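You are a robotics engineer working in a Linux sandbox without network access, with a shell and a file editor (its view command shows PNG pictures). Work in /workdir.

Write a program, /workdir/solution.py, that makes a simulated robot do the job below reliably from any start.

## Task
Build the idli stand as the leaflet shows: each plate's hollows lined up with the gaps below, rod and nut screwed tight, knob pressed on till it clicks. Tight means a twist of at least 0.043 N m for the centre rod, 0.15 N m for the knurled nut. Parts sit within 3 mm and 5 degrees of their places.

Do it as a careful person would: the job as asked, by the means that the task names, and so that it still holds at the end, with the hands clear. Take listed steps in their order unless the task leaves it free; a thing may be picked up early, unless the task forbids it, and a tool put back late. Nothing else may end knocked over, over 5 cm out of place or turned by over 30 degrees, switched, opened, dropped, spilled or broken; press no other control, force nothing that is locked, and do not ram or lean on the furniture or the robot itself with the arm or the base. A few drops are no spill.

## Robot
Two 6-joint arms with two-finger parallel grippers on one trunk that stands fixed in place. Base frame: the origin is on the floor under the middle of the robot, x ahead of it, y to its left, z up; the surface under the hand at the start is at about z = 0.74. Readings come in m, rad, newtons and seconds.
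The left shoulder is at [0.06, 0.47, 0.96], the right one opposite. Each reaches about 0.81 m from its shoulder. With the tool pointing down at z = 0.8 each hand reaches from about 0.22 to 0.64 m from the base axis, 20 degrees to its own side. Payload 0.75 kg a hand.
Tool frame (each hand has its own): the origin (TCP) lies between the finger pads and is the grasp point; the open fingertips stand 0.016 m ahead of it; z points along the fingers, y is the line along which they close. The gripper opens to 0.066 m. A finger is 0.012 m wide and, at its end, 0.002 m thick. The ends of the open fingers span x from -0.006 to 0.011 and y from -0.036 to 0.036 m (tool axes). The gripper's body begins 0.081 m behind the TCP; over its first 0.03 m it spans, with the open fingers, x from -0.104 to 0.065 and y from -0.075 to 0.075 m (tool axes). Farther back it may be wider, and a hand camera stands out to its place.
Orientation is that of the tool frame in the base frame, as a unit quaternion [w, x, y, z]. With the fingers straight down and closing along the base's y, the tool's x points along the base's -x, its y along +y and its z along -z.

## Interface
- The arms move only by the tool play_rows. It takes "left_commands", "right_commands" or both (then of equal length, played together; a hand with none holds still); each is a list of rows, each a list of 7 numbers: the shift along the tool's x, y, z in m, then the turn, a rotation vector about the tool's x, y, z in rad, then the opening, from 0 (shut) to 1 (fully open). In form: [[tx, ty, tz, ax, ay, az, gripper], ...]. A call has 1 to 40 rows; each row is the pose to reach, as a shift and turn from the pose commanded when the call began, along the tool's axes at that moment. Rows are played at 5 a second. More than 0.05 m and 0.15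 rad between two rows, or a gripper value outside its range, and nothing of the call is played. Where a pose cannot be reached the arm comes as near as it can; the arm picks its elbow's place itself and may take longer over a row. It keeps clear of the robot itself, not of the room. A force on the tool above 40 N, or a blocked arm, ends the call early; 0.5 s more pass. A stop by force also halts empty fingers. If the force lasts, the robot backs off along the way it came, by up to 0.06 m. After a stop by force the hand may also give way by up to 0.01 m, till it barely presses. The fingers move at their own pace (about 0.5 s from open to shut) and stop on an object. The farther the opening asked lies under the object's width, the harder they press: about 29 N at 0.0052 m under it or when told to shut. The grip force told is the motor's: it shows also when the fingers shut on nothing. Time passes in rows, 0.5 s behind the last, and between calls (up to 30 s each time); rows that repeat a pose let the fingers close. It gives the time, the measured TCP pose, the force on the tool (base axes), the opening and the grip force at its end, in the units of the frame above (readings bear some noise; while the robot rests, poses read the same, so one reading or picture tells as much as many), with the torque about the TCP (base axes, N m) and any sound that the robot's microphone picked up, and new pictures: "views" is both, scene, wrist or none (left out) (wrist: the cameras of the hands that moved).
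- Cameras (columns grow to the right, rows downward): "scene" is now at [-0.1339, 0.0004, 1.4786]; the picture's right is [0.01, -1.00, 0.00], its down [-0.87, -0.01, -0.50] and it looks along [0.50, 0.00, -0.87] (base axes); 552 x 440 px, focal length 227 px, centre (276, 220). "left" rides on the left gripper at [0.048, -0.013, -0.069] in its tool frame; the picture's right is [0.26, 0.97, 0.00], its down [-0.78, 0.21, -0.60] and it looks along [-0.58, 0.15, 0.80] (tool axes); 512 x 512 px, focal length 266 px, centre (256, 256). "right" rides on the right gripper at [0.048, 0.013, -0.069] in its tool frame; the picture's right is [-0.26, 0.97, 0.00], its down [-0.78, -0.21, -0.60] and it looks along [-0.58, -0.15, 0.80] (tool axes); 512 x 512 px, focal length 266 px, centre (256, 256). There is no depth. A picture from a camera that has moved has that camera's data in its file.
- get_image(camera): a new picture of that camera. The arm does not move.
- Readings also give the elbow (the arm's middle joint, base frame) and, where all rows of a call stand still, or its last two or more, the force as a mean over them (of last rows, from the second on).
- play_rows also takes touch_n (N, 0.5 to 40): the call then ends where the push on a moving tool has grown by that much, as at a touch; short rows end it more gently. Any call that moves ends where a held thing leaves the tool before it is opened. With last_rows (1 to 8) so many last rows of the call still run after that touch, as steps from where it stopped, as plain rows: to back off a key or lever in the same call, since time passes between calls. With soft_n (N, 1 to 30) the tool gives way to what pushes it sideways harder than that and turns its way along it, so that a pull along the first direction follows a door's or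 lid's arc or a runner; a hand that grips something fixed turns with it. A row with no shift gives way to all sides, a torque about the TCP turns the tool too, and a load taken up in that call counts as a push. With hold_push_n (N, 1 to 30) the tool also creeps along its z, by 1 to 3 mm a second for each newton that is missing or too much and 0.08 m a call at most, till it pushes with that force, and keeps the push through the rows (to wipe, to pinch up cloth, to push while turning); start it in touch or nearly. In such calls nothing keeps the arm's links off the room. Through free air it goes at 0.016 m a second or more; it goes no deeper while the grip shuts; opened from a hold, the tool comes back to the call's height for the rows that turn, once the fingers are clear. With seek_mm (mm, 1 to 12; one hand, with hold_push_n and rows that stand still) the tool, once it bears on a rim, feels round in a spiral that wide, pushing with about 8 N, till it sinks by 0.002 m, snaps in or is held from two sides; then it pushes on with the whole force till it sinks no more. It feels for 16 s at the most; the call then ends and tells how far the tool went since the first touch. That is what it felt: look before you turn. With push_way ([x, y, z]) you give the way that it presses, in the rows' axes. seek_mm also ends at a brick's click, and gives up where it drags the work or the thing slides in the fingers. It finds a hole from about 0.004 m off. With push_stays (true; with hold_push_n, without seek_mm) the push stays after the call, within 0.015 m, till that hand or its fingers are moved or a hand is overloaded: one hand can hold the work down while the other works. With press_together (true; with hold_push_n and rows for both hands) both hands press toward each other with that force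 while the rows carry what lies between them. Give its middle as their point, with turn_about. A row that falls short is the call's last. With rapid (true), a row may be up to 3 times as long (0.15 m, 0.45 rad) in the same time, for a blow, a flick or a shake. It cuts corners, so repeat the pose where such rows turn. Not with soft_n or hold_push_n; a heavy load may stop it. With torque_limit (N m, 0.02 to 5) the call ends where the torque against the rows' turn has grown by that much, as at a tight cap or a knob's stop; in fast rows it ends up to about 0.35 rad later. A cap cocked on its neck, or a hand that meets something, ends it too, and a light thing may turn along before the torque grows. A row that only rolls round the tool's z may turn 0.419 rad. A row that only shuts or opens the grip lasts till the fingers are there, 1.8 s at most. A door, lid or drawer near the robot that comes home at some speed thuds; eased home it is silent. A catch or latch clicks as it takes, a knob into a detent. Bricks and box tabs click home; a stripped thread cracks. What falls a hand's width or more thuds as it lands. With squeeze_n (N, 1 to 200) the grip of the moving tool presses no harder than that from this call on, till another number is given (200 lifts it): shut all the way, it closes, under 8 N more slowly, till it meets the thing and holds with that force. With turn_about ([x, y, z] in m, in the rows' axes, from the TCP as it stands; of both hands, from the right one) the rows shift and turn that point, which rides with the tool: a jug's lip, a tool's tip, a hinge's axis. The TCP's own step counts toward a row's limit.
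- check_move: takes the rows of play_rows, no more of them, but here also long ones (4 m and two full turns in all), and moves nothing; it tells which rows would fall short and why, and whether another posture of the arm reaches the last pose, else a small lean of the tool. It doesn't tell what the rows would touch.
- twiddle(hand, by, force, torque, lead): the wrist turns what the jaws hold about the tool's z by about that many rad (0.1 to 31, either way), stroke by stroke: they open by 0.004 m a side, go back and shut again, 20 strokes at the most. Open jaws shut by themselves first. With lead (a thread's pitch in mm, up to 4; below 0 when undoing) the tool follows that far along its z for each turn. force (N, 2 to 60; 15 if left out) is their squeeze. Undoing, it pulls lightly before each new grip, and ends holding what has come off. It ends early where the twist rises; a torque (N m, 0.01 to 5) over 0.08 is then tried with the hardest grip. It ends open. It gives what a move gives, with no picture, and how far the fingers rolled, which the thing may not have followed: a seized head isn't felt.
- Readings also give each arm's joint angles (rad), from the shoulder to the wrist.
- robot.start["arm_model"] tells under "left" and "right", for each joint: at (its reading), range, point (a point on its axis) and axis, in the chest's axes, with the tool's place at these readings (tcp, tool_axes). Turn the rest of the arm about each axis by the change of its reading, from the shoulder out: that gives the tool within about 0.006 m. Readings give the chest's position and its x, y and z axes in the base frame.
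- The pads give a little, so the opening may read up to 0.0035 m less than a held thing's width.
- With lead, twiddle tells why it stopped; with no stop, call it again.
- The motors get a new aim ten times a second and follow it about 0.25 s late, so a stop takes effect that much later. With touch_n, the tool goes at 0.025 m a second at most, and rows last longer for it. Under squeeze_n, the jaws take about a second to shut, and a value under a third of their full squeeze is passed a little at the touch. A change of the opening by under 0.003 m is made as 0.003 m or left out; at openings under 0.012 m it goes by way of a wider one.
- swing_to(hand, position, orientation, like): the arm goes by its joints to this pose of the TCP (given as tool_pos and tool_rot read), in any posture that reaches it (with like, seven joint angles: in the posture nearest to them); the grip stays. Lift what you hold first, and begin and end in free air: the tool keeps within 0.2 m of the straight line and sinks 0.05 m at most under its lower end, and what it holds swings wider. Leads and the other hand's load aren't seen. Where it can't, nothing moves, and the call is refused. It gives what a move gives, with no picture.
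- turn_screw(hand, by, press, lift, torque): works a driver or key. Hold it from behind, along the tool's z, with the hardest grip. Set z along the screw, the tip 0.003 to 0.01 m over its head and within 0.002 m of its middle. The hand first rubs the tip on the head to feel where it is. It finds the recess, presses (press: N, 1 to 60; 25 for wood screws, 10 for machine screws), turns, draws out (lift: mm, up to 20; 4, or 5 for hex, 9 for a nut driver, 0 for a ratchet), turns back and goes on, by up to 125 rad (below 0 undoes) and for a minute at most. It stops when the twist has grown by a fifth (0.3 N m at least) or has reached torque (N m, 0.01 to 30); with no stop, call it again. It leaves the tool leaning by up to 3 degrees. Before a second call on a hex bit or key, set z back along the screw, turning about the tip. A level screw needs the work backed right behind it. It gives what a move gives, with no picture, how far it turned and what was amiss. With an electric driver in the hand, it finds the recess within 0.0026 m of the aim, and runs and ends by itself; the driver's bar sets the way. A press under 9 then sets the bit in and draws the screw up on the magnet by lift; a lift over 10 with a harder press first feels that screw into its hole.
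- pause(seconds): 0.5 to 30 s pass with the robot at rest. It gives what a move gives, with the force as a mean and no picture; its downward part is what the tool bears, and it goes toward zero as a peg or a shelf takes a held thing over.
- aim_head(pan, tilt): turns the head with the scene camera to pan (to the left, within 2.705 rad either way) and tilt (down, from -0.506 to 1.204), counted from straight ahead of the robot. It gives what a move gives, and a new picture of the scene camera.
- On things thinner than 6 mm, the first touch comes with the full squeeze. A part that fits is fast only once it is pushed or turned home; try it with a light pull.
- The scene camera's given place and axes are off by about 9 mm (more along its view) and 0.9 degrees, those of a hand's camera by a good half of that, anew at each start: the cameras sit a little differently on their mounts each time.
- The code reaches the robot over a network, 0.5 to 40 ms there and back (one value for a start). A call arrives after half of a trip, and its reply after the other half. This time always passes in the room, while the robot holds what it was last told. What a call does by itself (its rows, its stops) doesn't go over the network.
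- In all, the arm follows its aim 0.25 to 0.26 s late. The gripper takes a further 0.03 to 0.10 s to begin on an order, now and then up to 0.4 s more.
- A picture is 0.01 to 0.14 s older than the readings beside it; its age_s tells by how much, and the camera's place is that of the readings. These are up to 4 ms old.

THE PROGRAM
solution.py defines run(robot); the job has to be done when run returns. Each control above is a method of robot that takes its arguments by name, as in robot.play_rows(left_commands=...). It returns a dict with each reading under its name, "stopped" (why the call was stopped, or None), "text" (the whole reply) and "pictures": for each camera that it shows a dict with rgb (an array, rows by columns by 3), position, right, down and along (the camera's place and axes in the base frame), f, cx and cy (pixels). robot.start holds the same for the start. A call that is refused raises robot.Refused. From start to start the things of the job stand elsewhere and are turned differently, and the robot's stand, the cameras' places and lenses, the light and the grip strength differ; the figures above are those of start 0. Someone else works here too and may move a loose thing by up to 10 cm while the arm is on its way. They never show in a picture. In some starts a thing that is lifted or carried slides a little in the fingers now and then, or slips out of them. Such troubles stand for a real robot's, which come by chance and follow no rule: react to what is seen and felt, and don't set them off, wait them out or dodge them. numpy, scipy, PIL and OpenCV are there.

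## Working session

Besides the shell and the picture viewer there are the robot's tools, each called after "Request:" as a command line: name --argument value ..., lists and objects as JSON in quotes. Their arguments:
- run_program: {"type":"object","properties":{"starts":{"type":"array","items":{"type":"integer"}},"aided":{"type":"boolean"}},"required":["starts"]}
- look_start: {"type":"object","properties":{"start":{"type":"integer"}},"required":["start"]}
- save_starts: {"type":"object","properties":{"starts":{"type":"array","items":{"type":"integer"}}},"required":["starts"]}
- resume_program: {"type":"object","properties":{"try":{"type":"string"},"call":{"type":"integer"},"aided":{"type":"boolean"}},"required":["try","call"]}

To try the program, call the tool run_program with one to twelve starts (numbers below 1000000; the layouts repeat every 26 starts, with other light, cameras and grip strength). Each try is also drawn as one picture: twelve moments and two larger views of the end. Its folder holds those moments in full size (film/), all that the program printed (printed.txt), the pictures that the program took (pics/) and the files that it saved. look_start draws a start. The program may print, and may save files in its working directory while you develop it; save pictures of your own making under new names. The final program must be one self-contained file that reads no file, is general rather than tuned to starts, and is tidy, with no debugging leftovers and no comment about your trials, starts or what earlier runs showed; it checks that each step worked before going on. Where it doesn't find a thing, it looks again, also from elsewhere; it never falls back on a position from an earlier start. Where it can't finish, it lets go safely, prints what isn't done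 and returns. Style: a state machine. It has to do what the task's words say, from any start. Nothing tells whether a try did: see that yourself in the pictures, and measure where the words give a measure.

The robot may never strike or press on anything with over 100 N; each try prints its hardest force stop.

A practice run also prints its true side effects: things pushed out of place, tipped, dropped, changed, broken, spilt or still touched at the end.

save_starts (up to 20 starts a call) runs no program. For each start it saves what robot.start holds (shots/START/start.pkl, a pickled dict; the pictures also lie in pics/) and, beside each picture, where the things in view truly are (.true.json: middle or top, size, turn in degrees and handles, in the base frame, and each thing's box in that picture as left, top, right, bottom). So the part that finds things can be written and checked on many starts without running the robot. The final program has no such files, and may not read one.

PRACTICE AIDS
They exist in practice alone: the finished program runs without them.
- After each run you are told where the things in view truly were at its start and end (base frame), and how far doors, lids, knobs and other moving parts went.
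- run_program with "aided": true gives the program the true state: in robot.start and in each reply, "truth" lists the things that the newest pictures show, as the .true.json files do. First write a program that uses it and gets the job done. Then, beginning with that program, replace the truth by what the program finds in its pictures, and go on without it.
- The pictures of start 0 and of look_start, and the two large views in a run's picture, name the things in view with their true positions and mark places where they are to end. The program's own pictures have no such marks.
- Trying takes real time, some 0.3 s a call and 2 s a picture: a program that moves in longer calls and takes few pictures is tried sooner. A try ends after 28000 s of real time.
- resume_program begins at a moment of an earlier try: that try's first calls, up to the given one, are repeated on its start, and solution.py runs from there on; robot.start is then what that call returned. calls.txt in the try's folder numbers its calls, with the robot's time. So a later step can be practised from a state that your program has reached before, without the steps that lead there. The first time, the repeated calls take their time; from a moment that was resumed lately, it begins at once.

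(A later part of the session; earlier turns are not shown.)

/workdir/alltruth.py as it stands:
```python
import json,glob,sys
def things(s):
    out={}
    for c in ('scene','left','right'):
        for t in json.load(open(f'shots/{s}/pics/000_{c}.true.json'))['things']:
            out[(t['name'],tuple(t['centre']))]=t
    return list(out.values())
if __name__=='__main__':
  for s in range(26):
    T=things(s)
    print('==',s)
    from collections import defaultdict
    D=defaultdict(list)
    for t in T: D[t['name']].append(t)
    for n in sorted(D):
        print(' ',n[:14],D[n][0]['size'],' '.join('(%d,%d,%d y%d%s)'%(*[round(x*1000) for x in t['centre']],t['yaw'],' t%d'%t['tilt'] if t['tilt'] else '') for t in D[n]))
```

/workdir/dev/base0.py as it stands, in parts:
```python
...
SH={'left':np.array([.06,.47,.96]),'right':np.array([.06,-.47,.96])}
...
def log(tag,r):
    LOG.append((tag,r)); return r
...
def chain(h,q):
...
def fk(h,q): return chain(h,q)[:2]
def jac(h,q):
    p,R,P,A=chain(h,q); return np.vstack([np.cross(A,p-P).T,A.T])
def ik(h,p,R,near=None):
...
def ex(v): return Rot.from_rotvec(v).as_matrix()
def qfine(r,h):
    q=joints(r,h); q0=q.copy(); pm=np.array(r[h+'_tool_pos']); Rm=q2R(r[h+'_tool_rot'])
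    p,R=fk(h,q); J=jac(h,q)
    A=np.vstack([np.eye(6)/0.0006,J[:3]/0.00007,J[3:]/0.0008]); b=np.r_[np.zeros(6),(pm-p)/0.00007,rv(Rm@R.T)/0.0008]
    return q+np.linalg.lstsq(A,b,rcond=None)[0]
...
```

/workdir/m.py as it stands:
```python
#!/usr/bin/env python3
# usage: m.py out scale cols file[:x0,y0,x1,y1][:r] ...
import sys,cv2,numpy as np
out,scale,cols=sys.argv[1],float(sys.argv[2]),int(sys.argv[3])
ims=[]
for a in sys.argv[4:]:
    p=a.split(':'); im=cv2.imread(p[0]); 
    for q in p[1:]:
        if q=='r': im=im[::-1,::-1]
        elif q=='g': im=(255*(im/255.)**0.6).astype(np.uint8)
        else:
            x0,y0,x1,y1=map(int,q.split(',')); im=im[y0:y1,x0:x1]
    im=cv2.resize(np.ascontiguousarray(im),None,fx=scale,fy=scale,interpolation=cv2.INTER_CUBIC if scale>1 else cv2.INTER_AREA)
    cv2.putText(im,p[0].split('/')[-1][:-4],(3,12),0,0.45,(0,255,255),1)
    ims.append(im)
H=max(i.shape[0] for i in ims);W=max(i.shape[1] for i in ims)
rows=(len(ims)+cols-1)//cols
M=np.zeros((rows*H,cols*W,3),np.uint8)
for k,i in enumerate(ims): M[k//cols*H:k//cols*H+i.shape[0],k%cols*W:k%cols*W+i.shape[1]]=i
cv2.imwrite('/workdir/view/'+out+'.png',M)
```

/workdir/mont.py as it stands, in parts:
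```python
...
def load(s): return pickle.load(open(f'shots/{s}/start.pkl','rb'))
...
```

```bash
cd /workdir; cat > t.py <<'E'
exec(open('dev/base0.py').read())
L=pickle.load(open(f'runs/006_start0/log.pkl','rb'))
e=[e for e in L if e['tag']=='pic'][3]
for t in e['r']['truth']: print(t)
print(e['r']['pictures'].keys())
E
python3 t.py; P=runs/006_start0/pics; ./m.py a 0.6 6 $(ls $P/*t.png | sed -n '3,14p;27,38p' | sed 's/$/:r/')
```

```text
{'name': 'three-legged stand foot', 'centre': [0.522, 0.0, 0.766], 'size': [0.128, 0.111, 0.028], 'yaw': -90.0, 'tilt': 0, 'foot_top_z': [0.752, 0.78]}
{'name': 'idli plate', 'centre': [0.581, 0.35, 0.764], 'size': [0.146, 0.146, 0.024], 'yaw': -80.0, 'tilt': 0, 'foot_top_z': [0.752, 0.776]}
{'name': 'spacer sleeve', 'centre': [0.439, 0.229, 0.759], 'size': [0.016, 0.015, 0.015], 'yaw': 120.0, 'tilt': 0, 'foot_top_z': [0.752, 0.767]}
{'name': 'idli plate', 'centre': [0.387, 0.417, 0.762], 'size': [0.146, 0.146, 0.024], 'yaw': -154.0, 'tilt': 9, 'foot_top_z': [0.735, 0.79]}
{'name': 'spacer sleeve', 'centre': [0.371, 0.175, 0.759], 'size': [0.016, 0.015, 0.015], 'yaw': -36.0, 'tilt': 0, 'foot_top_z': [0.752, 0.767]}
{'name': 'idli plate', 'centre': [0.582, 0.167, 0.764], 'size': [0.146, 0.146, 0.024], 'yaw': -172.0, 'tilt': 0, 'foot_top_z': [0.752, 0.776]}
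{'name': 'spacer sleeve', 'centre': [0.343, -0.117, 0.759], 'size': [0.016, 0.015, 0.015], 'yaw': -90.0, 'tilt': 0, 'foot_top_z': [0.752, 0.767]}
{'name': 'idli plate', 'centre': [0.667, -0.344, 0.762], 'size': [0.146, 0.146, 0.024], 'yaw': -83.0, 'tilt': 11, 'foot_top_z': [0.736, 0.788]}
{'name': 'spacer sleeve', 'centre': [0.315, 0.06, 0.747], 'size': [0.016, 0.015, 0.015], 'yaw': 15.0, 'tilt': 0, 'foot_top_z': [0.74, 0.755]}
{'name': 'idli plate', 'centre': [0.39, -0.419, 0.762], 'size': [0.146, 0.146, 0.024], 'yaw': -24.0, 'tilt': 10, 'foot_top_z': [0.732, 0.792]}
{'name': 'spacer sleeve', 'centre': [0.367, -0.012, 0.759], 'size': [0.016, 0.015, 0.015], 'yaw': -143.0, 'tilt': 0, 'foot_top_z': [0.752, 0.767]}
{'name': 'wide washer', 'centre': [0.495, -0.135, 0.763], 'size': [0.022, 0.021, 0.002], 'yaw': -90.0, 'tilt': 0, 'foot_top_z': [0.762, 0.764]}
{'name': 'centre rod', 'centre': [0.395, 0.125, 0.845], 'size': [0.019, 0.019, 0.185], 'yaw': -90.0, 'tilt': 0, 'foot_top_z': [0.752, 0.938]}
{'name': 'knurled nut', 'centre': [0.418, 0.025, 0.758], 'size': [0.028, 0.028, 0.012], 'yaw': -167.0, 'tilt': 0, 'foot_top_z': [0.752, 0.764]}
{'name': 'black lifting knob', 'centre': [0.675, -0.134, 0.753], 'size': [0.03, 0.03, 0.027], 'yaw': -150.0, 'tilt': 0, 'foot_top_z': [0.74, 0.767]}
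{'name': 'green work board', 'centre': [0.495, 0.0, 0.755], 'size': [0.86, 0.34, 0.03], 'yaw': -90.0, 'tilt': 0, 'foot_top_z': [0.74, 0.77]}
dict_keys(['left'])
```

View /workdir/view/a.png

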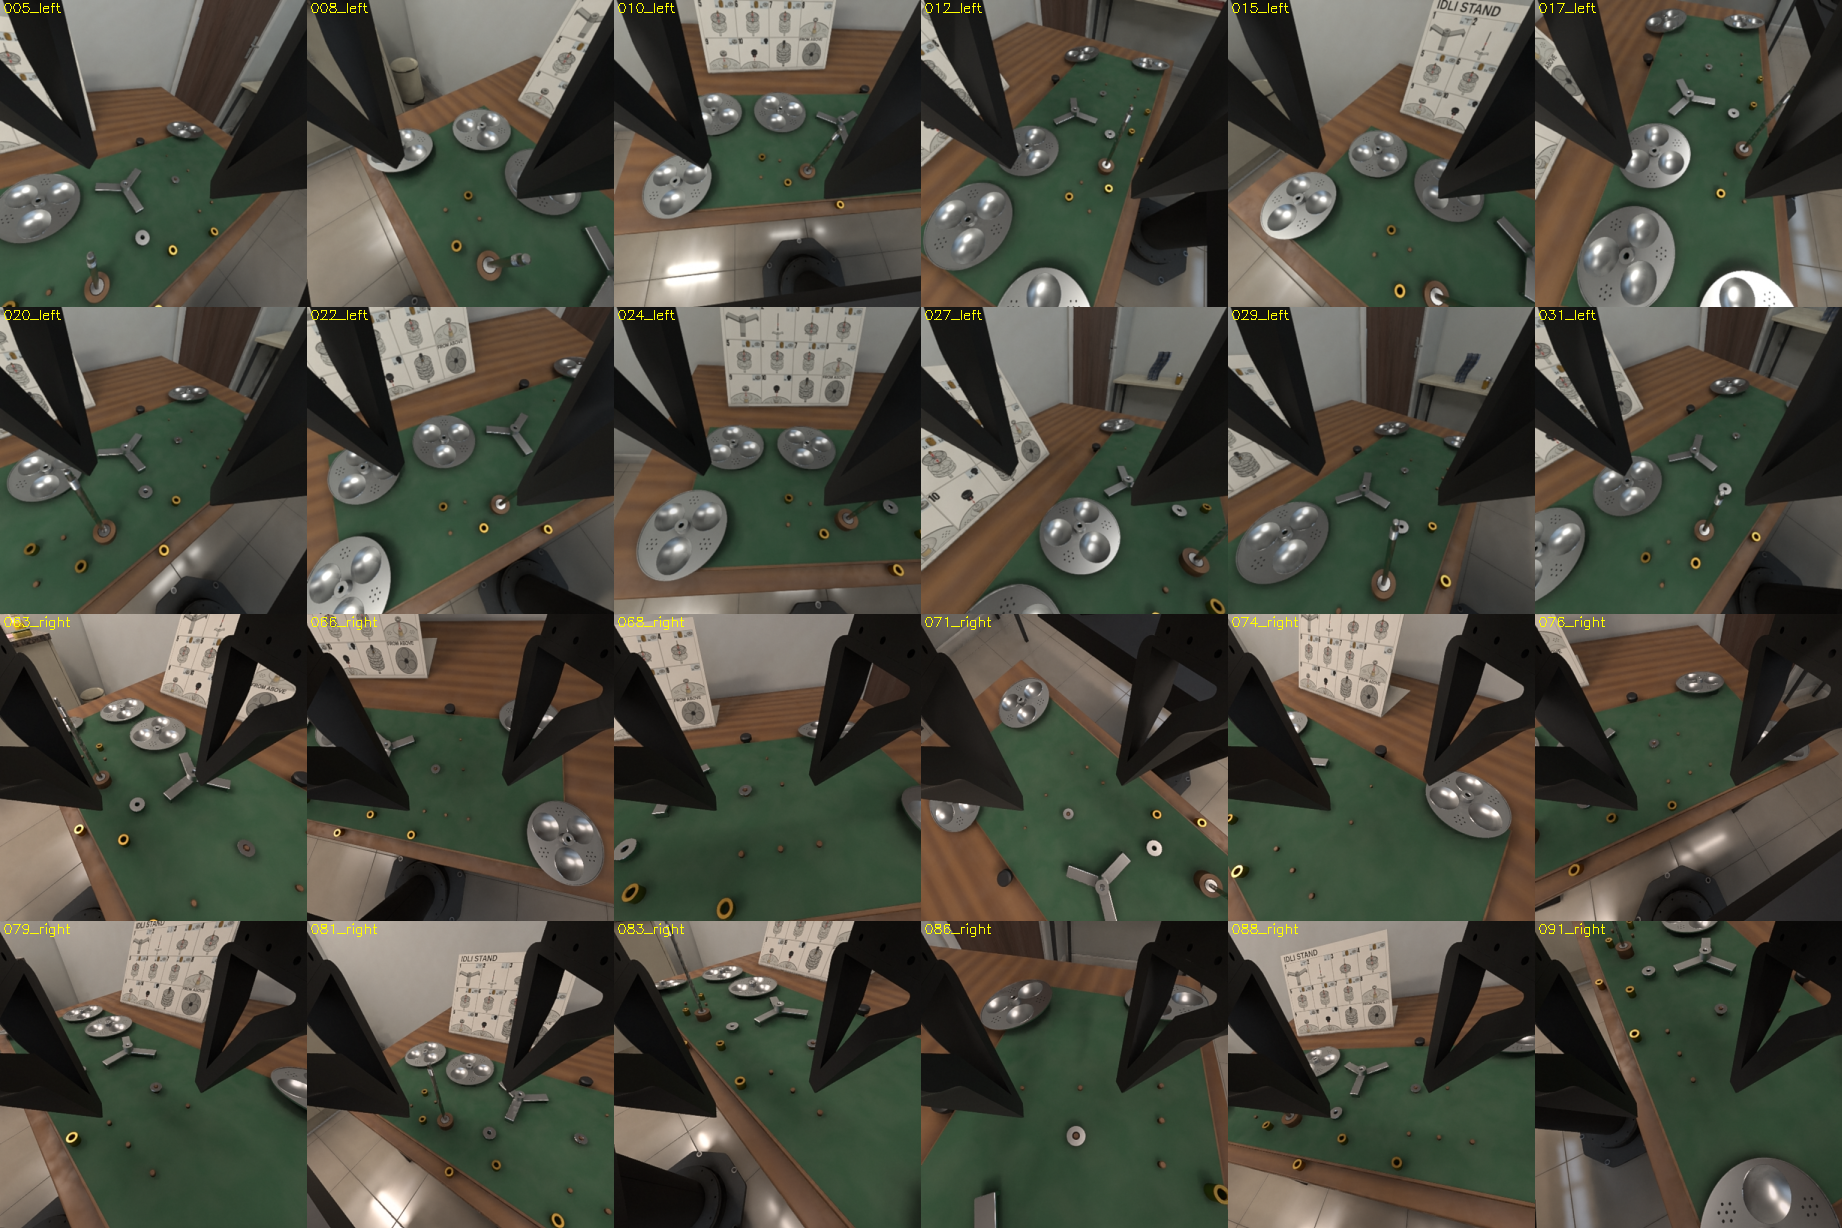

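```bash
cd /workdir; P=runs/006_start0/pics;  ./m.py a 3 3 $P/010_left.png:r:g:200,220,400,420 $P/083_right.png:r:g:0,100,200,300  $P/066_right.png:r:g:312,100,512,300 $P/063_right.png:r:g:60,220,260,420 $P/074_right.png:r:g:200,200,400,400 $P/086_right.png:r:g:160,260,360,460; python3 - <<'E'
import cv2
im=cv2.imread('/workdir/runs/006_start0/pics/010_left.png')[::-1,::-1,::-1]
for y in range(330,362): print(y,im[y,250],end=' | ')
E
```

```text
330 [63 90 68] | 331 [64 90 68] | 332 [64 90 68] | 333 [64 89 67] | 334 [63 88 67] | 335 [62 88 66] | 336 [63 89 67] | 337 [63 88 67] | 338 [62 85 64] | 339 [66 80 60] | 340 [80 79 58] | 341 [103  87  65] | 342 [113  88  66] | 343 [102  76  56] | 344 [84 60 40] | 345 [96 73 53] | 346 [101  78  58] | 347 [103  78  59] | 348 [105  80  60] | 349 [108  82  62] | 350 [109  82  62] | 351 [111  83  62] | 352 [112  83  63] | 353 [112  84  64] | 354 [112  85  65] | 355 [111  85  65] | 356 [109  83  63] | 357 [110  83  64] | 358 [110  82  64] | 359 [109  82  64] | 360 [108  81  63] | 361 [108  82  63] | 
```

View /workdir/view/a.png

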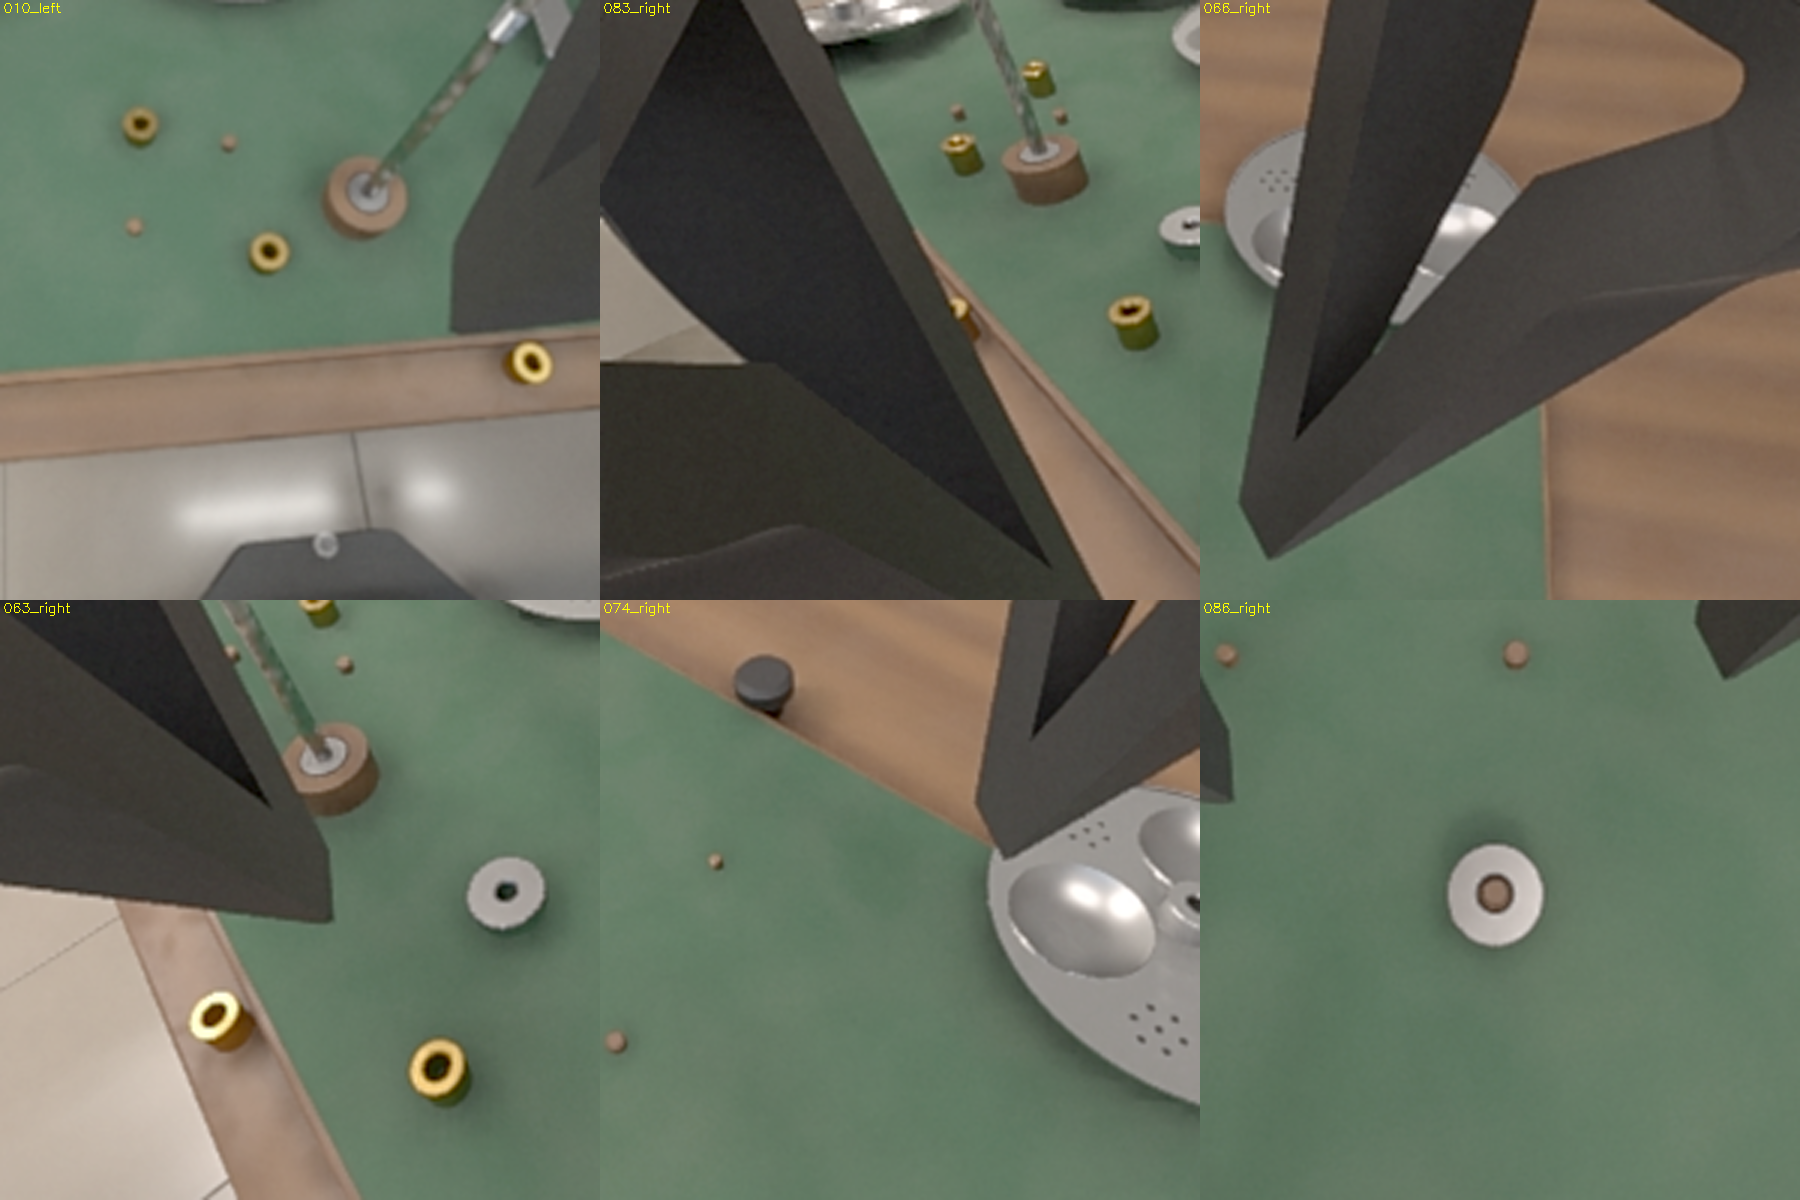

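```bash
cd /workdir; cat >> dev/base0.py <<'E'
from scipy.optimize import least_squares
from scipy import ndimage as ndi
def camR(pic):
    M=np.array([pic['right'],pic['down'],pic['along']]); u,_,v=np.linalg.svd(M); return u@v
def samp(im,uv):
    uv=np.asarray(uv,np.float32); sh=uv.shape[:-1]; u=uv.reshape(1,-1,2)
    out=np.concatenate([cv2.remap(im,u[:,i:i+30000,0].copy(),u[:,i:i+30000,1].copy(),cv2.INTER_LINEAR,borderMode=cv2.BORDER_REPLICATE) for i in range(0,u.shape[1],30000)],1)
    return out.reshape(sh+im.shape[2:])
def felt_edges(rgb):
    im=cv2.GaussianBlur(rgb.astype(np.float32),(0,0),0.8)
    s=(im[...,1]-im[...,0])/(im[...,1]+im[...,0]+10)
    m=(s>0.02).astype(np.uint8); m=cv2.morphologyEx(m,cv2.MORPH_OPEN,np.ones((3,3),np.uint8))
    cs,_=cv2.findContours(m,cv2.RETR_EXTERNAL,cv2.CHAIN_APPROX_NONE)
    cs=[c[:,0] for c in cs if len(c)>60]
    if not cs: return np.zeros((0,2)),np.zeros((0,2))
    P=np.concatenate(cs).astype(np.float32)[::3]
    sb=cv2.GaussianBlur(s,(0,0),1.5); g=np.stack([cv2.Sobel(sb,cv2.CV_32F,1,0),cv2.Sobel(sb,cv2.CV_32F,0,1)],-1)
    n=-samp(g,P); n/=np.linalg.norm(n,axis=1,keepdims=True)+1e-9
    t=np.arange(-4,4.01,.5); Q=P[:,None]+n[:,None]*t[None,:,None]
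    d=samp(im[...,1]-im[...,0],Q); v=samp(s,Q); br=samp(im.sum(-1),Q)
    ok=(v[:,0]>0.06)&(v[:,-1]<-0.06)&(br.min(1)>70)&(P.min(1)>5)&(P.max(1)<506)
    mid=(d[:,:3].mean(1)+d[:,-3:].mean(1))/2
    k=np.argmax(d<mid[:,None],1).clip(1,len(t)-1); i=np.arange(len(P))
    tt=t[k-1]+.5*(d[i,k-1]-mid)/(d[i,k-1]-d[i,k]+1e-9)
    return (P+n*tt[:,None])[ok]+0.5,n[ok]
def gravtau(h,q):
    p,R,P,A=chain(h,q)
    coms=[(1,(P[1]+P[2])/2+ (P[2]-P[1])*0.19,0.79),(2,P[2]+(P[4]-P[2])*0.35,0.32),(3,P[2]+(P[4]-P[2])*0.84,0.41),(4,P[4]+R[:,2]*0.047,0.115),(5,P[4]+R[:,2]*0.094-R[:,0]*0.034,0.42),(5,P[4]+R[:,2]*0.15,0.17)]
    t=np.zeros(6)
    for k,c,m in coms:
        for j in range(k+1): t[j]+=A[j]@np.cross(c-P[j],[0,0,-9.81*m])
    return t
E
cat > cal1.py <<'E'
exec(open('dev/base0.py').read())
import sys
def load(run):
    L=pickle.load(open(f'runs/{run}/log.pkl','rb')); out=[]; prevq={}; 
    for e in L:
        h=e['h']; r=e['r']
        if e['tag']!='pic':
            q=qfine(r,h); dq=q-prevq.get(h,q); prevq[h]=q; continue
        pic=r['pictures'][h]; U,N=felt_edges(pic['rgb'])
        p,R=fk(h,q); Rc=camR(pic)
        out.append(dict(h=h,q=q,dq=dq,pic=pic,U=U,N=N,tau=gravtau(h,q),truth=r.get('truth'),mc=R.T@(pic['position']-p),mR=R.T@Rc.T,qc=ik(h,e['p'],e['R'],q)))
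    return out
def linres(C,Rc,U,board,W=0.426,D=0.166):
    d=np.c_[(U-256)/265.9,np.ones(len(U))]@Rc
    cx,cy,yaw=board; ex_=np.array([np.cos(yaw),np.sin(yaw),0]); ey=np.array([-np.sin(yaw),np.cos(yaw),0]); c=np.array([cx,cy,0.752])
    res=[]
    for n,t,o,ln in ((ex_,ey,D,W),(-ex_,ey,D,W),(ey,ex_,W,D),(-ey,ex_,W,D)):
        N=np.cross(c+n*o-C,t); Nc=Rc@N
        res.append(d@N/np.hypot(Nc[0],Nc[1])*265.9)
    res=np.array(res); return res[np.abs(res).argmin(0),np.arange(len(U))]
if __name__=='__main__':
  for run in sys.argv[1:]:
    O=load(run)
    for h in SH:
        Oh=[o for o in O if o['h']==h]
        mc=np.mean([o['mc'] for o in Oh],0); mR=Rot.from_matrix([o['mR'] for o in Oh]).mean().as_matrix()
        print(h,mc,np.std([o['mc'] for o in Oh],0),mR.T)
        def pose(o,x):
            q=o['q']+x[:6]+x[12:18]*o['tau']+x[18:24]*np.tanh(o['tau']/0.02)+x[24:30]*np.sign(o['dq']); p,R=fk(h,q)
            return p+R@(mc+x[6:9]),(R@mR@ex(x[9:12])).T
        for name,sig in (('offs',[.05]*6+[.005]*3+[.01]*3+[1e-7]*18),('offs+comp',[.05]*6+[.005]*3+[.01]*3+[.05]*6+[1e-7]*12),('+gplay',[.05]*6+[.005]*3+[.01]*3+[.05]*6+[.02]*6+[1e-7]*6),('+dplay',[.05]*6+[.005]*3+[.01]*3+[.05]*6+[.02]*12)):
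            sig=np.array(sig+[.004,.004])
            def f(y):
                x=y*sig
                return np.concatenate([linres(*pose(o,x),o['U'],(0.495,0,0),.426+x[30],.166+x[31]) for o in Oh]+[y*3])
            if name=='offs': y=np.zeros(32)
            for fs in ((10,3,1) if name=='offs' else (1,)):
                s=least_squares(f,y,loss='cauchy',f_scale=fs,max_nfev=30); y=s.x
            x=y*sig; print(name,'med',np.median(np.abs(s.fun)).round(2),'dq',np.degrees(x[:6]).round(2),'cam',(x[6:9]*1000).round(1),np.degrees(x[9:12]).round(2),'comp',np.degrees(x[12:18]).round(2),'gp',np.degrees(x[18:24]).round(2),'dp',np.degrees(x[24:30]).round(2),x[30:])
            y=np.where(sig<1e-6,0,y)
        print([float(np.median(np.abs(linres(*pose(o,x),o['U'],(0.495,0,0),.426+x[30],.166+x[31]))).round(1)) for o in Oh])
E
python3 cal1.py 006_start0 006_start5
```

```text
left [ 0.0474 -0.0131 -0.0688] [0.0006 0.0003 0.0002] [[ 0.2555  0.9668  0.0003]
 [-0.7753  0.2051 -0.5973]
 [-0.5776  0.1524  0.802 ]]
offs med 0.2 dq [-0.68 -0.04 -0.21  1.88  0.62  0.61] cam [-3.3 -0.9  8.3] [-0.4   0.31  0.06] comp [ 0. -0.  0. -0.  0. -0.] gp [-0. -0. -0. -0.  0. -0.] dp [ 0. -0.  0.  0.  0.  0.] [-0.0009 -0.0002]
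offs+comp med 0.15 dq [-0.77  0.15 -1.49  1.92  0.69  0.51] cam [-3.  -1.   8.1] [-0.43  0.34  0.06] comp [-0.   -0.01  0.33 -0.55 -0.24  0.19] gp [-0.  0. -0. -0.  0. -0.] dp [-0.  0. -0. -0.  0.  0.] [-0.0007 -0.0003]
+gplay med 0.14 dq [-0.75  0.16 -1.39  1.9   0.65  0.54] cam [-2.9 -1.   7.7] [-0.43  0.32  0.06] comp [-0.   -0.01  0.33 -0.38 -0.33  0.43] gp [ 0.    0.03 -0.07 -0.02  0.02 -0.02] dp [ 0.  0. -0. -0.  0.  0.] [-0.0007 -0.0003]
+dplay med 0.14 dq [-0.76  0.18 -1.09  1.9   0.59  0.52] cam [-2.9 -1.1  7.6] [-0.44  0.33  0.06] comp [-0.   -0.02  0.26 -0.28 -0.21  0.55] gp [ 0.    0.03 -0.08 -0.03  0.02 -0.02] dp [ 0.01 -0.   -0.   -0.    0.01  0.02] [-0.0006 -0.0003]
[0.1, 0.1, 0.1, 0.2, 0.3, 0.1, 0.1, 0.1, 0.1, 0.1, 0.1, 0.3, 0.1, 0.2, 0.1, 0.1, 0.2, 0.1, 0.3, 0.1, 0.1, 0.2]
right [ 0.0478  0.0123 -0.0683] [0.0004 0.0003 0.0002] [[-0.2575  0.9663  0.0002]
 [-0.7751 -0.2064 -0.5972]
 [-0.577  -0.1539  0.8021]]
offs med 0.19 dq [-1.05 -0.21 -0.03  3.37  0.2  -1.81] cam [  5.5   0.8 -10.4] [-0.08 -0.05 -0.5 ] comp [-0.  0. -0. -0. -0.  0.] gp [-0. -0.  0. -0. -0. -0.] dp [-0.  0.  0.  0.  0.  0.] [-0.0024 -0.0003]
offs+comp med 0.16 dq [-1.05 -0.53  0.3   3.38  0.15 -1.88] cam [  5.1   0.6 -10.2] [-0.02 -0.07 -0.44] comp [-0.    0.03 -0.07  0.07  0.1   1.1 ] gp [ 0.  0. -0. -0. -0.  0.] dp [-0. -0.  0.  0.  0.  0.] [-0.0025 -0.0003]
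+gplay med 0.17 dq [-1.05 -0.48  0.27  3.38  0.15 -1.89] cam [  5.1   0.6 -10.2] [-0.02 -0.07 -0.43] comp [-0.    0.03 -0.07  0.13  0.14  0.3 ] gp [-0.   -0.06  0.04 -0.01 -0.    0.03] dp [ 0. -0.  0.  0.  0.  0.] [-0.0025 -0.0003]
+dplay med 0.16 dq [-1.06 -0.44  0.25  3.37  0.17 -1.88] cam [  5.4   0.7 -10.3] [-0.06 -0.06 -0.45] comp [ 0.    0.03 -0.08  0.04  0.21 -0.02] gp [-0.   -0.06  0.04  0.02 -0.01  0.03] dp [ 0.01 -0.    0.01  0.02  0.02  0.03] [-0.0023 -0.0002]
[0.2, 0.2, 0.2, 0.1, 0.2, 0.1, 0.2, 0.1, 0.1, 0.1, 0.2, 0.1, 0.1, 0.3, 0.1, 0.2, 0.1, 0.2, 0.1, 0.2, 0.2, 0.1]
left [ 0.0481 -0.0122 -0.0689] [0.0005 0.0003 0.0002] [[ 0.2567  0.9665 -0.0008]
 [-0.7755  0.2055 -0.597 ]
 [-0.5768  0.1539  0.8022]]
offs med 0.68 dq [-0.63 -0.07 -0.2   1.48  0.49  0.13] cam [-3.2  1.6 11.8] [ 0.01 -0.06 -0.57] comp [-0.  0. -0.  0. -0. -0.] gp [0. 0. 0. 0. 0. 0.] dp [-0.  0. -0.  0. -0. -0.] [0.002  0.0006]
offs+comp med 0.65 dq [-0.72 -1.    0.59  1.54  0.29 -0.07] cam [-4.8  2.2 13.4] [ 0.14 -0.08 -0.61] comp [-0.    0.06 -0.09  0.87  0.41  5.52] gp [ 0.  0.  0. -0.  0. -0.] dp [-0.  0. -0.  0. -0. -0.] [0.0019 0.0006]
+gplay med 0.63 dq [-0.67 -1.03  1.02  1.5   0.37 -0.01] cam [-5.9  2.3 14.8] [ 0.16 -0.06 -0.73] comp [-0.    0.06 -0.24  1.44  0.69 21.54] gp [ 0.   -0.08  0.08 -0.    0.06 -0.82] dp [-0.  0. -0.  0. -0. -0.] [0.0014 0.0004]
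+dplay med 0.48 dq [-0.67 -1.12 -0.92  1.57  0.54  0.12] cam [-6.7  2.6 15.1] [ 0.33 -0.05 -0.71] comp [-0.    0.06  0.33  0.52  0.18 11.18] gp [ 0.   -0.08 -0.08  0.06  0.03 -0.61] dp [-0.02  0.08  0.03 -0.05 -0.05 -0.32] [0.0009 0.0005]
[1.2, 1.8, 0.4, 0.7, 0.6, 0.3, 0.5, 1.4, 0.3, 1.2, 0.5, 0.5, 0.3, 0.4, 0.1, 0.9, 0.3, 0.7, 0.8, 0.7, 0.5, 0.2]
right [ 0.0477  0.0129 -0.0683] [0.0003 0.0003 0.0002] [[-0.256   0.9667 -0.0009]
 [-0.775  -0.2058 -0.5975]
 [-0.5778 -0.1523  0.8019]]
offs med 0.79 dq [-0.46 -0.12  0.35  0.87 -0.57 -0.92] cam [ -1.3   3.1 -10. ] [-0.29 -0.05 -0.44] comp [-0.  0.  0. -0. -0. -0.] gp [ 0. -0.  0.  0.  0.  0.] dp [-0.  0. -0. -0.  0. -0.] [0.003  0.0012]
offs+comp med 0.65 dq [-0.42 -1.6   1.33  0.8  -0.12 -1.02] cam [-2.8  2.7 -2. ] [-0.37 -0.09 -0.26] comp [-0.    0.09 -0.28  1.35  1.66 -0.28] gp [ 0.  0.  0. -0. -0.  0.] dp [-0.  0. -0. -0.  0. -0.] [0.0022 0.0008]
+gplay med 0.63 dq [-0.41 -1.59  1.13  0.79 -0.07 -1.21] cam [-3.   2.4 -1.2] [-0.42 -0.08 -0.13] comp [ -0.     0.1   -0.25   1.53   2.08 -26.11] gp [-0.   -0.07  0.08  0.01 -0.06  0.75] dp [ 0.  0. -0. -0.  0. -0.] [0.0018 0.0006]
+dplay med 0.51 dq [-0.28 -1.47  1.2   0.79 -0.36 -1.13] cam [-4.1  1.2 -2.4] [-0.15 -0.09 -0.13] comp [-0.    0.1  -0.24  1.16  1.14 40.66] gp [ 0.   -0.07  0.08 -0.13  0.11 -1.15] dp [-0.09 -0.01 -0.01 -0.14  0.02 -0.38] [-0.0002  0.0001]
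[0.5, 0.5, 0.5, 1.1, 1.4, 0.4, 1.7, 0.3, 0.7, 2.1, 2.5, 0.9, 0.2, 0.3, 1.2, 1.1, 0.9, 2.8, 0.2, 0.4, 0.3, 0.2]
```

```bash
cd /workdir; cat > cal2.py <<'E'
from cal1 import *
for run in sys.argv[1:]:
    O=load(run)
    for h in SH:
        Oh=[o for o in O if o['h']==h]
        mc=np.mean([o['mc'] for o in Oh],0); mR=Rot.from_matrix([o['mR'] for o in Oh]).mean().as_matrix()
        def pose(o,x):
            q=o['q']+x[:6]+x[12:18]*o['tau']+x[18:24]*np.tanh(o['tau']/0.02)+x[24:30]*np.sign(o['dq']); p,R=fk(h,q)
            return p+R@(mc+x[6:9]),(R@mR@ex(x[9:12])).T
        def und(U,x):
            u=(U-256-x[34:36])/265.9/(1+x[32]); r2=(u*u).sum(1,keepdims=True); return u*(1+x[33]*r2)*265.9+256
        z=1e-7; b=[.05]*6+[.005]*3+[.01]*3
        for name,sig in (('offs',b+[z]*18+[.004]*2+[z]*7),('f',b+[z]*18+[.004]*2+[.05]+[z]*6),('fk',b+[z]*18+[.004]*2+[.05,.05]+[z]*5),('fkc',b+[z]*18+[.004]*2+[.05,.05,5,5]+[z]*3),('fkc+board',b+[z]*18+[.004]*2+[.05,.05,5,5]+[.003,.003,.01]),('+comp',b+[.01]*6+[z]*12+[.004]*2+[.05,.05,5,5]+[.003,.003,.01]),('+play',b+[.01]*6+[.02]*12+[.004]*2+[.05,.05,5,5]+[.003,.003,.01])):
            sig=np.array(sig)
            R1=lambda o,x:linres(*pose(o,x),und(o['U'],x),np.array([0.495,0,0])+x[36:39],.426+x[30],.166+x[31])
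            def f(y):
                x=y*sig
                return np.concatenate([R1(o,x) for o in Oh]+[y*2])
            if name=='offs': y=np.zeros(39)
            for fs in ((10,3,1) if name=='offs' else (1,)):
                s=least_squares(f,y,loss='cauchy',f_scale=fs,max_nfev=20); y=s.x
            x=y*sig; print(h,name,'med',np.median(np.abs(s.fun)).round(2),'dq',np.degrees(x[:6]).round(2),'cam',(x[6:9]*1000).round(1),np.degrees(x[9:12]).round(2),x[30:])
            y=np.where(sig<1e-6,0,y)
        print('comp',np.degrees(x[12:18]).round(2),'gp',np.degrees(x[18:24]).round(2),'dp',np.degrees(x[24:30]).round(2))
        print([float(np.median(np.abs(R1(o,x))).round(1)) for o in Oh]); print([o['pic']['age_s'] for o in Oh])
E
python3 cal2.py 006_start5 006_start0
```

```text
left offs med 0.68 dq [-0.63 -0.07 -0.2   1.48  0.49  0.54] cam [-3.2  2.  11.8] [ 0.02 -0.3  -0.25] [ 0.002   0.0006  0.     -0.     -0.     -0.      0.      0.     -0.    ]
left f med 0.67 dq [-0.63 -0.06 -0.29  1.49  0.56  0.51] cam [-0.7  1.2 10.2] [-0.15 -0.29 -0.23] [ 0.0019  0.0006  0.0099 -0.      0.     -0.      0.      0.     -0.    ]
left fk med 0.7 dq [-0.68 -0.07 -0.28  1.56  0.55  0.46] cam [0.4 0.8 7.7] [-0.1  -0.27 -0.22] [ 0.002   0.0011  0.0128 -0.005  -0.      0.      0.      0.     -0.    ]
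left fkc med 0.71 dq [-0.68 -0.19 -0.32  1.57  0.65  0.47] cam [1.9 0.7 5.3] [-0.38 -0.29 -0.24] [ 0.002   0.0012  0.0217 -0.0067  0.0398  1.9049  0.      0.     -0.    ]
left fkc+board med 0.71 dq [-0.63 -0.1  -0.35  1.54  0.54  0.46] cam [1.6 0.8 4.6] [-0.4  -0.34 -0.23] [ 0.0018  0.0011  0.0227 -0.0053 -0.2303  2.3578  0.0005 -0.0003 -0.0012]
left +comp med 0.61 dq [-0.61 -3.17  2.42  1.72  0.92  0.46] cam [-0.3  0.6 13.6] [-0.24 -0.46 -0.17] [-0.0022  0.      0.0263 -0.0089 -0.4671  1.4119 -0.0066  0.0033 -0.0015]
left +play med 0.48 dq [-0.8  -1.71 -1.07  1.71  0.6   0.54] cam [-3.   3.2 11.8] [ 0.14 -0.2  -0.4 ] [ 0.0015  0.001   0.0118 -0.0085  1.5655  0.6537 -0.0004 -0.0001  0.0023]
comp [-0.    0.1   0.46  0.62  0.24  7.97] gp [ 0.   -0.12 -0.11  0.08  0.04 -0.54] dp [-0.06  0.04  0.01 -0.05 -0.03 -0.38]
[0.8, 1.1, 0.3, 0.5, 0.5, 0.4, 0.4, 1.3, 0.4, 1.1, 0.6, 0.6, 0.4, 0.5, 0.3, 0.9, 0.3, 0.4, 0.7, 0.8, 0.5, 0.1]
[0.118, 0.14, 0.137, 0.124, 0.133, 0.132, 0.119, 0.118, 0.137, 0.114, 0.123, 0.132, 0.131, 0.119, 0.139, 0.114, 0.139, 0.125, 0.135, 0.124, 0.112, 0.111]
right offs med 0.79 dq [-0.46 -0.12  0.35  0.87 -0.57 -1.09] cam [ -1.4   3.2 -10. ] [-0.28 -0.15 -0.3 ] [ 0.003   0.0012 -0.      0.     -0.     -0.      0.     -0.      0.    ]
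right f med 0.79 dq [-0.45 -0.12  0.35  0.87 -0.58 -1.06] cam [-1.6  3.2 -9.7] [-0.28 -0.15 -0.32] [ 0.0029  0.0012 -0.0015  0.      0.     -0.      0.     -0.      0.    ]
right fk med 0.75 dq [-0.39 -0.09  0.32  0.79 -0.53 -1.11] cam [-2.6  2.4 -7.7] [-0.34 -0.11 -0.17] [ 0.0025  0.0005  0.0002  0.0088 -0.      0.      0.     -0.      0.    ]
right fkc med 0.74 dq [-0.43 -0.09  0.36  0.81 -0.58 -1.22] cam [-2.4  3.4 -7.8] [-0.27 -0.09 -0.15] [ 0.0028  0.0008 -0.0005  0.0087  1.1695 -0.6344  0.     -0.      0.    ]
right fkc+board med 0.74 dq [-0.38  0.13  0.13  0.78 -0.52 -1.33] cam [-2.   3.7 -9.2] [-0.32 -0.08 -0.14] [ 0.0011  0.0007  0.002   0.0092  1.5441 -0.2668 -0.0003 -0.0012  0.0028]
right +comp med 0.65 dq [-0.43 -2.24  1.33  0.77 -0.09 -1.17] cam [-2.3  3.1  0.5] [-0.25 -0.11 -0.18] [-0.0001  0.0004  0.0051  0.0029  0.5233 -1.7083 -0.001  -0.0029 -0.0004]
right +play med 0.45 dq [-0.27 -1.77  1.8   0.83 -0.61 -1.06] cam [-5.3  0.8 -2.1] [-0.07 -0.05 -0.09] [-0.0004 -0.0002 -0.0043  0.0025  0.0221 -0.3683 -0.0012 -0.0004 -0.0021]
comp [ 0.    0.12 -0.28  1.77  1.21  0.05] gp [-0.   -0.12  0.12 -0.16  0.07 -0.13] dp [-0.07 -0.03 -0.03 -0.11  0.02 -0.35]
[0.4, 0.4, 0.4, 1.1, 1.2, 0.5, 1.4, 0.3, 0.8, 2.5, 2.3, 0.7, 0.2, 0.3, 1.0, 1.2, 0.8, 2.4, 0.3, 0.4, 0.2, 0.2]
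[0.127, 0.128, 0.108, 0.118, 0.127, 0.117, 0.129, 0.117, 0.138, 0.128, 0.115, 0.125, 0.113, 0.114, 0.133, 0.11, 0.116, 0.138, 0.11, 0.131, 0.131, 0.117]
left offs med 0.2 dq [-0.68 -0.04 -0.21  1.88  0.62  0.67] cam [-3.3 -0.9  8.3] [-0.4   0.27  0.11] [-0.0009 -0.0002 -0.     -0.      0.     -0.     -0.     -0.      0.    ]
left f med 0.17 dq [-0.7   0.02 -0.18  1.89  0.56  0.67] cam [-5.4 -0.4  9.4] [-0.28  0.29  0.1 ] [-0.0008 -0.0002 -0.0084  0.      0.     -0.     -0.     -0.      0.    ]
left fk med 0.17 dq [-0.7   0.02 -0.17  1.88  0.55  0.67] cam [-5.5 -0.4  9.6] [-0.29  0.3   0.1 ] [-0.0008 -0.0002 -0.0086  0.0004  0.     -0.     -0.     -0.      0.    ]
left fkc med 0.17 dq [-0.68 -0.04 -0.17  1.88  0.57  0.69] cam [-4.7 -0.6  8.3] [-0.43  0.28  0.1 ] [-0.0009 -0.0002 -0.0042  0.     -0.0681  0.9398 -0.     -0.      0.    ]
left fkc+board med 0.13 dq [-0.83 -0.35  0.13  1.98  0.63  0.76] cam [-3.1 -1.1  9. ] [-0.45  0.29  0.11] [ 0.0007  0.0001 -0.0025 -0.0011  0.196   0.0843 -0.0006 -0.0001  0.0043]
left +comp med 0.11 dq [-0.82 -0.72  0.4   2.    0.56  0.72] cam [-2.8 -1.3  8.3] [-0.52  0.31  0.11] [ 0.0003 -0.      0.0006 -0.0012  0.0863  0.6235 -0.0013  0.0002  0.0038]
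left +play med 0.1 dq [-0.82 -0.48  0.32  1.98  0.5   0.72] cam [-3.1 -1.2  8.5] [-0.44  0.31  0.11] [ 0.0004 -0.     -0.0017 -0.0012  0.1566  0.0743 -0.0011  0.0002  0.0038]
comp [-0.    0.02 -0.02  0.07  0.01 -0.02] gp [-0.   -0.07  0.05 -0.03  0.02  0.01] dp [ 0.    0.    0.   -0.    0.01  0.01]
[0.1, 0.1, 0.1, 0.1, 0.1, 0.1, 0.1, 0.1, 0.1, 0.1, 0.1, 0.2, 0.1, 0.1, 0.1, 0.1, 0.2, 0.1, 0.1, 0.1, 0.1, 0.1]
[0.04, 0.034, 0.05, 0.032, 0.037, 0.04, 0.022, 0.036, 0.05, 0.042, 0.033, 0.046, 0.036, 0.045, 0.028, 0.04, 0.026, 0.04, 0.022, 0.036, 0.029, 0.043]
right offs med 0.18 dq [-1.05 -0.21 -0.04  3.37  0.2  -2.06] cam [  5.4   1.1 -10.4] [-0.08 -0.2  -0.3 ] [-0.0024 -0.0003 -0.      0.      0.      0.      0.      0.     -0.    ]
right f med 0.17 dq [-1.05 -0.22  0.01  3.37  0.15 -2.05] cam [  5.1   1.  -10.3] [-0.06 -0.2  -0.3 ] [-0.0024 -0.0002 -0.0019 -0.      0.     -0.      0.      0.      0.    ]
right fk med 0.17 dq [-1.05 -0.22  0.01  3.37  0.15 -2.05] cam [  5.1   1.  -10.4] [-0.05 -0.2  -0.31] [-0.0023 -0.0002 -0.0019 -0.0002  0.      0.      0.      0.      0.    ]
right fkc med 0.18 dq [-1.05 -0.23  0.03  3.37  0.14 -2.06] cam [  5.1   1.1 -10.3] [-0.02 -0.2  -0.3 ] [-0.0023 -0.0002 -0.0022 -0.0004  0.1803 -0.1899  0.      0.      0.    ]
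right fkc+board med 0.17 dq [-1.09 -0.26  0.05  3.38  0.1  -2.08] cam [  5.    1.  -10.1] [-0.01 -0.2  -0.28] [-0.0007 -0.     -0.0027 -0.0001  0.143  -0.2181  0.0005  0.0014 -0.0007]
right +comp med 0.16 dq [-1.13 -0.67  0.72  3.43 -0.01 -2.09] cam [  4.8   0.7 -10.3] [ 0.01 -0.2  -0.22] [-0.0003  0.0001 -0.0037 -0.0002  0.0184 -0.0669  0.0002  0.0014 -0.0028]
right +play med 0.13 dq [-1.14 -0.62  0.7   3.42 -0.01 -2.08] cam [  4.9   0.7 -10.1] [ 0.   -0.2  -0.23] [ 0.      0.0002 -0.0045 -0.0001 -0.0967 -0.2239  0.0002  0.0014 -0.0028]
comp [-0.    0.04 -0.13  0.1   0.01  0.01] gp [-0.   -0.09  0.09  0.01 -0.    0.07] dp [ 0.02 -0.01  0.    0.02  0.01  0.02]
[0.1, 0.1, 0.1, 0.1, 0.1, 0.1, 0.2, 0.1, 0.2, 0.1, 0.2, 0.1, 0.2, 0.2, 0.1, 0.2, 0.2, 0.3, 0.1, 0.1, 0.1, 0.1]
[0.033, 0.028, 0.034, 0.026, 0.03, 0.027, 0.037, 0.043, 0.036, 0.052, 0.035, 0.031, 0.025, 0.041, 0.056, 0.038, 0.038, 0.044, 0.045, 0.027, 0.052, 0.043]
```

```bash
cd /workdir
cat > t.py <<'E'
exec(open('dev/base0.py').read())
for run in ('006_start0','006_start5'):
  L=pickle.load(open(f'runs/{run}/log.pkl','rb'))
  for h in SH:
    E=[];T=[];D=[];prev=None;F=[]
    for e in L:
        if e['h']!=h or e['tag']=='pic': continue
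        q=qfine(e['r'],h); qc=ik(h,e['p'],e['R'],q)
        if prev is not None:
            E.append(q-qc);T.append(gravtau(h,q));D.append(q-prev); F.append(jac(h,q).T@np.r_[e['r'][h+'_wrist_force'],e['r'][h+'_ft_torque']])
        prev=q
    E,T,D,F=map(np.array,(E,T,D,F))
    for j in range(6):
        m=np.abs(D[:,j])>0.03
        A=np.c_[np.ones(len(E)),T[:,j],np.sign(D[:,j]),np.sign(D[:,j])*np.abs(T[:,j])][m]
        c=np.linalg.lstsq(A,E[m,j]*1000,rcond=None)[0]
        A2=np.c_[np.ones(len(E)),T[:,j],E[:,j]]; c2=np.linalg.lstsq(A2,F[:,j],rcond=None)[0]
        print(run,h,j,c.round(2),np.std(A@c-E[m,j]*1000).round(2),'tau',T[:,j].min().round(1),T[:,j].max().round(1),'| F',c2.round(2),np.std(A2@c2-F[:,j]).round(2))
E
python3 t.py
```

```text
006_start0 left 0 [-2.43  0.    1.47  0.  ] 5.84 tau 0.0 0.0 | F [ 0.1   0.   10.89] 0.38
006_start0 left 1 [-22.44   4.48 -20.41   0.99] 2.41 tau 0.6 8.2 | F [ -1.04   0.32 -40.89] 0.64
006_start0 left 2 [-29.79   8.05  61.25 -19.47] 5.38 tau 3.3 3.7 | F [ 29.01  -8.02 247.54] 2.08
006_start0 left 3 [ 4.45 17.36 -7.74 47.25] 2.67 tau -0.2 0.1 | F [-0.02  0.26 10.13] 0.17
006_start0 left 4 [ 0.27 11.03 -1.88 -3.06] 4.45 tau -0.1 0.3 | F [ 1.19 -7.58 12.61] 2.12
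006_start0 left 5 [-2.27 46.63 -5.74 25.99] 5.26 tau -0.0 0.1 | F [-0.01 -0.08  1.02] 0.02
006_start0 right 0 [-0.88  0.    2.39  0.  ] 6.83 tau 0.0 0.0 | F [ 0.11  0.   -1.76] 0.27
006_start0 right 1 [-25.05   4.62 -24.39   1.48] 5.18 tau 0.6 8.7 | F [ 0.01  0.07 -0.86] 1.02
006_start0 right 2 [-109.61   31.     93.35  -29.11] 11.34 tau 2.9 3.7 | F [-13.39   4.09  71.43] 2.45
006_start0 right 3 [ 5.75 -0.77 -3.75 17.14] 6.6 tau -0.1 0.2 | F [0.03 0.68 3.43] 0.11
006_start0 right 4 [  4.51 -19.41  -0.1  -18.65] 6.57 tau -0.1 0.3 | F [ 0.25 -0.76 19.68] 2.04
006_start0 right 5 [  -0.46  136.84   -2.84 -178.55] 2.82 tau -0.0 0.0 | F [ 0.01 -0.87  1.51] 0.03
006_start5 left 0 [-3.76  0.    0.33  0.  ] 4.37 tau 0.0 0.0 | F [ 0.03  0.   10.48] 0.32
006_start5 left 1 [-17.33   3.69 -16.33   0.22] 2.32 tau 0.6 8.2 | F [ -0.66   0.23 -31.98] 0.52
006_start5 left 2 [-33.48   9.89  15.62  -6.82] 5.4 tau 3.3 3.7 | F [ 23.68  -6.78 239.97] 1.75
006_start5 left 3 [ 8.38  0.93 -4.16 26.89] 2.16 tau -0.2 0.1 | F [-0.1  -0.08 10.97] 0.15
006_start5 left 4 [ 0.97 10.52 -3.67  2.84] 3.82 tau -0.1 0.3 | F [  1.22  -7.63 -13.1 ] 2.09
006_start5 left 5 [ -3.41 -11.12  -4.24 -19.68] 4.22 tau -0.0 0.1 | F [ 0.01 -0.83  1.98] 0.02
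006_start5 right 0 [-0.94  0.    1.39  0.  ] 4.07 tau 0.0 0.0 | F [ 0.12  0.   14.22] 0.26
006_start5 right 1 [-10.56   2.68  -6.25  -1.16] 2.91 tau 0.6 8.6 | F [ -0.07   0.1  -11.57] 0.9
006_start5 right 2 [  6.89  -1.99 -26.85   5.21] 4.71 tau 2.9 3.7 | F [ -6.38   2.   211.19] 1.66
006_start5 right 3 [ 4.35  1.45 -5.99 36.34] 4.54 tau -0.1 0.2 | F [0.01 0.6  5.76] 0.12
006_start5 right 4 [ 2.15  2.74 -4.91  7.29] 4.62 tau -0.1 0.3 | F [  0.28  -0.19 -43.96] 2.02
006_start5 right 5 [  -0.69  126.98   -2.47 -206.12] 3.3 tau -0.0 0.0 | F [0.   0.97 2.05] 0.04
```

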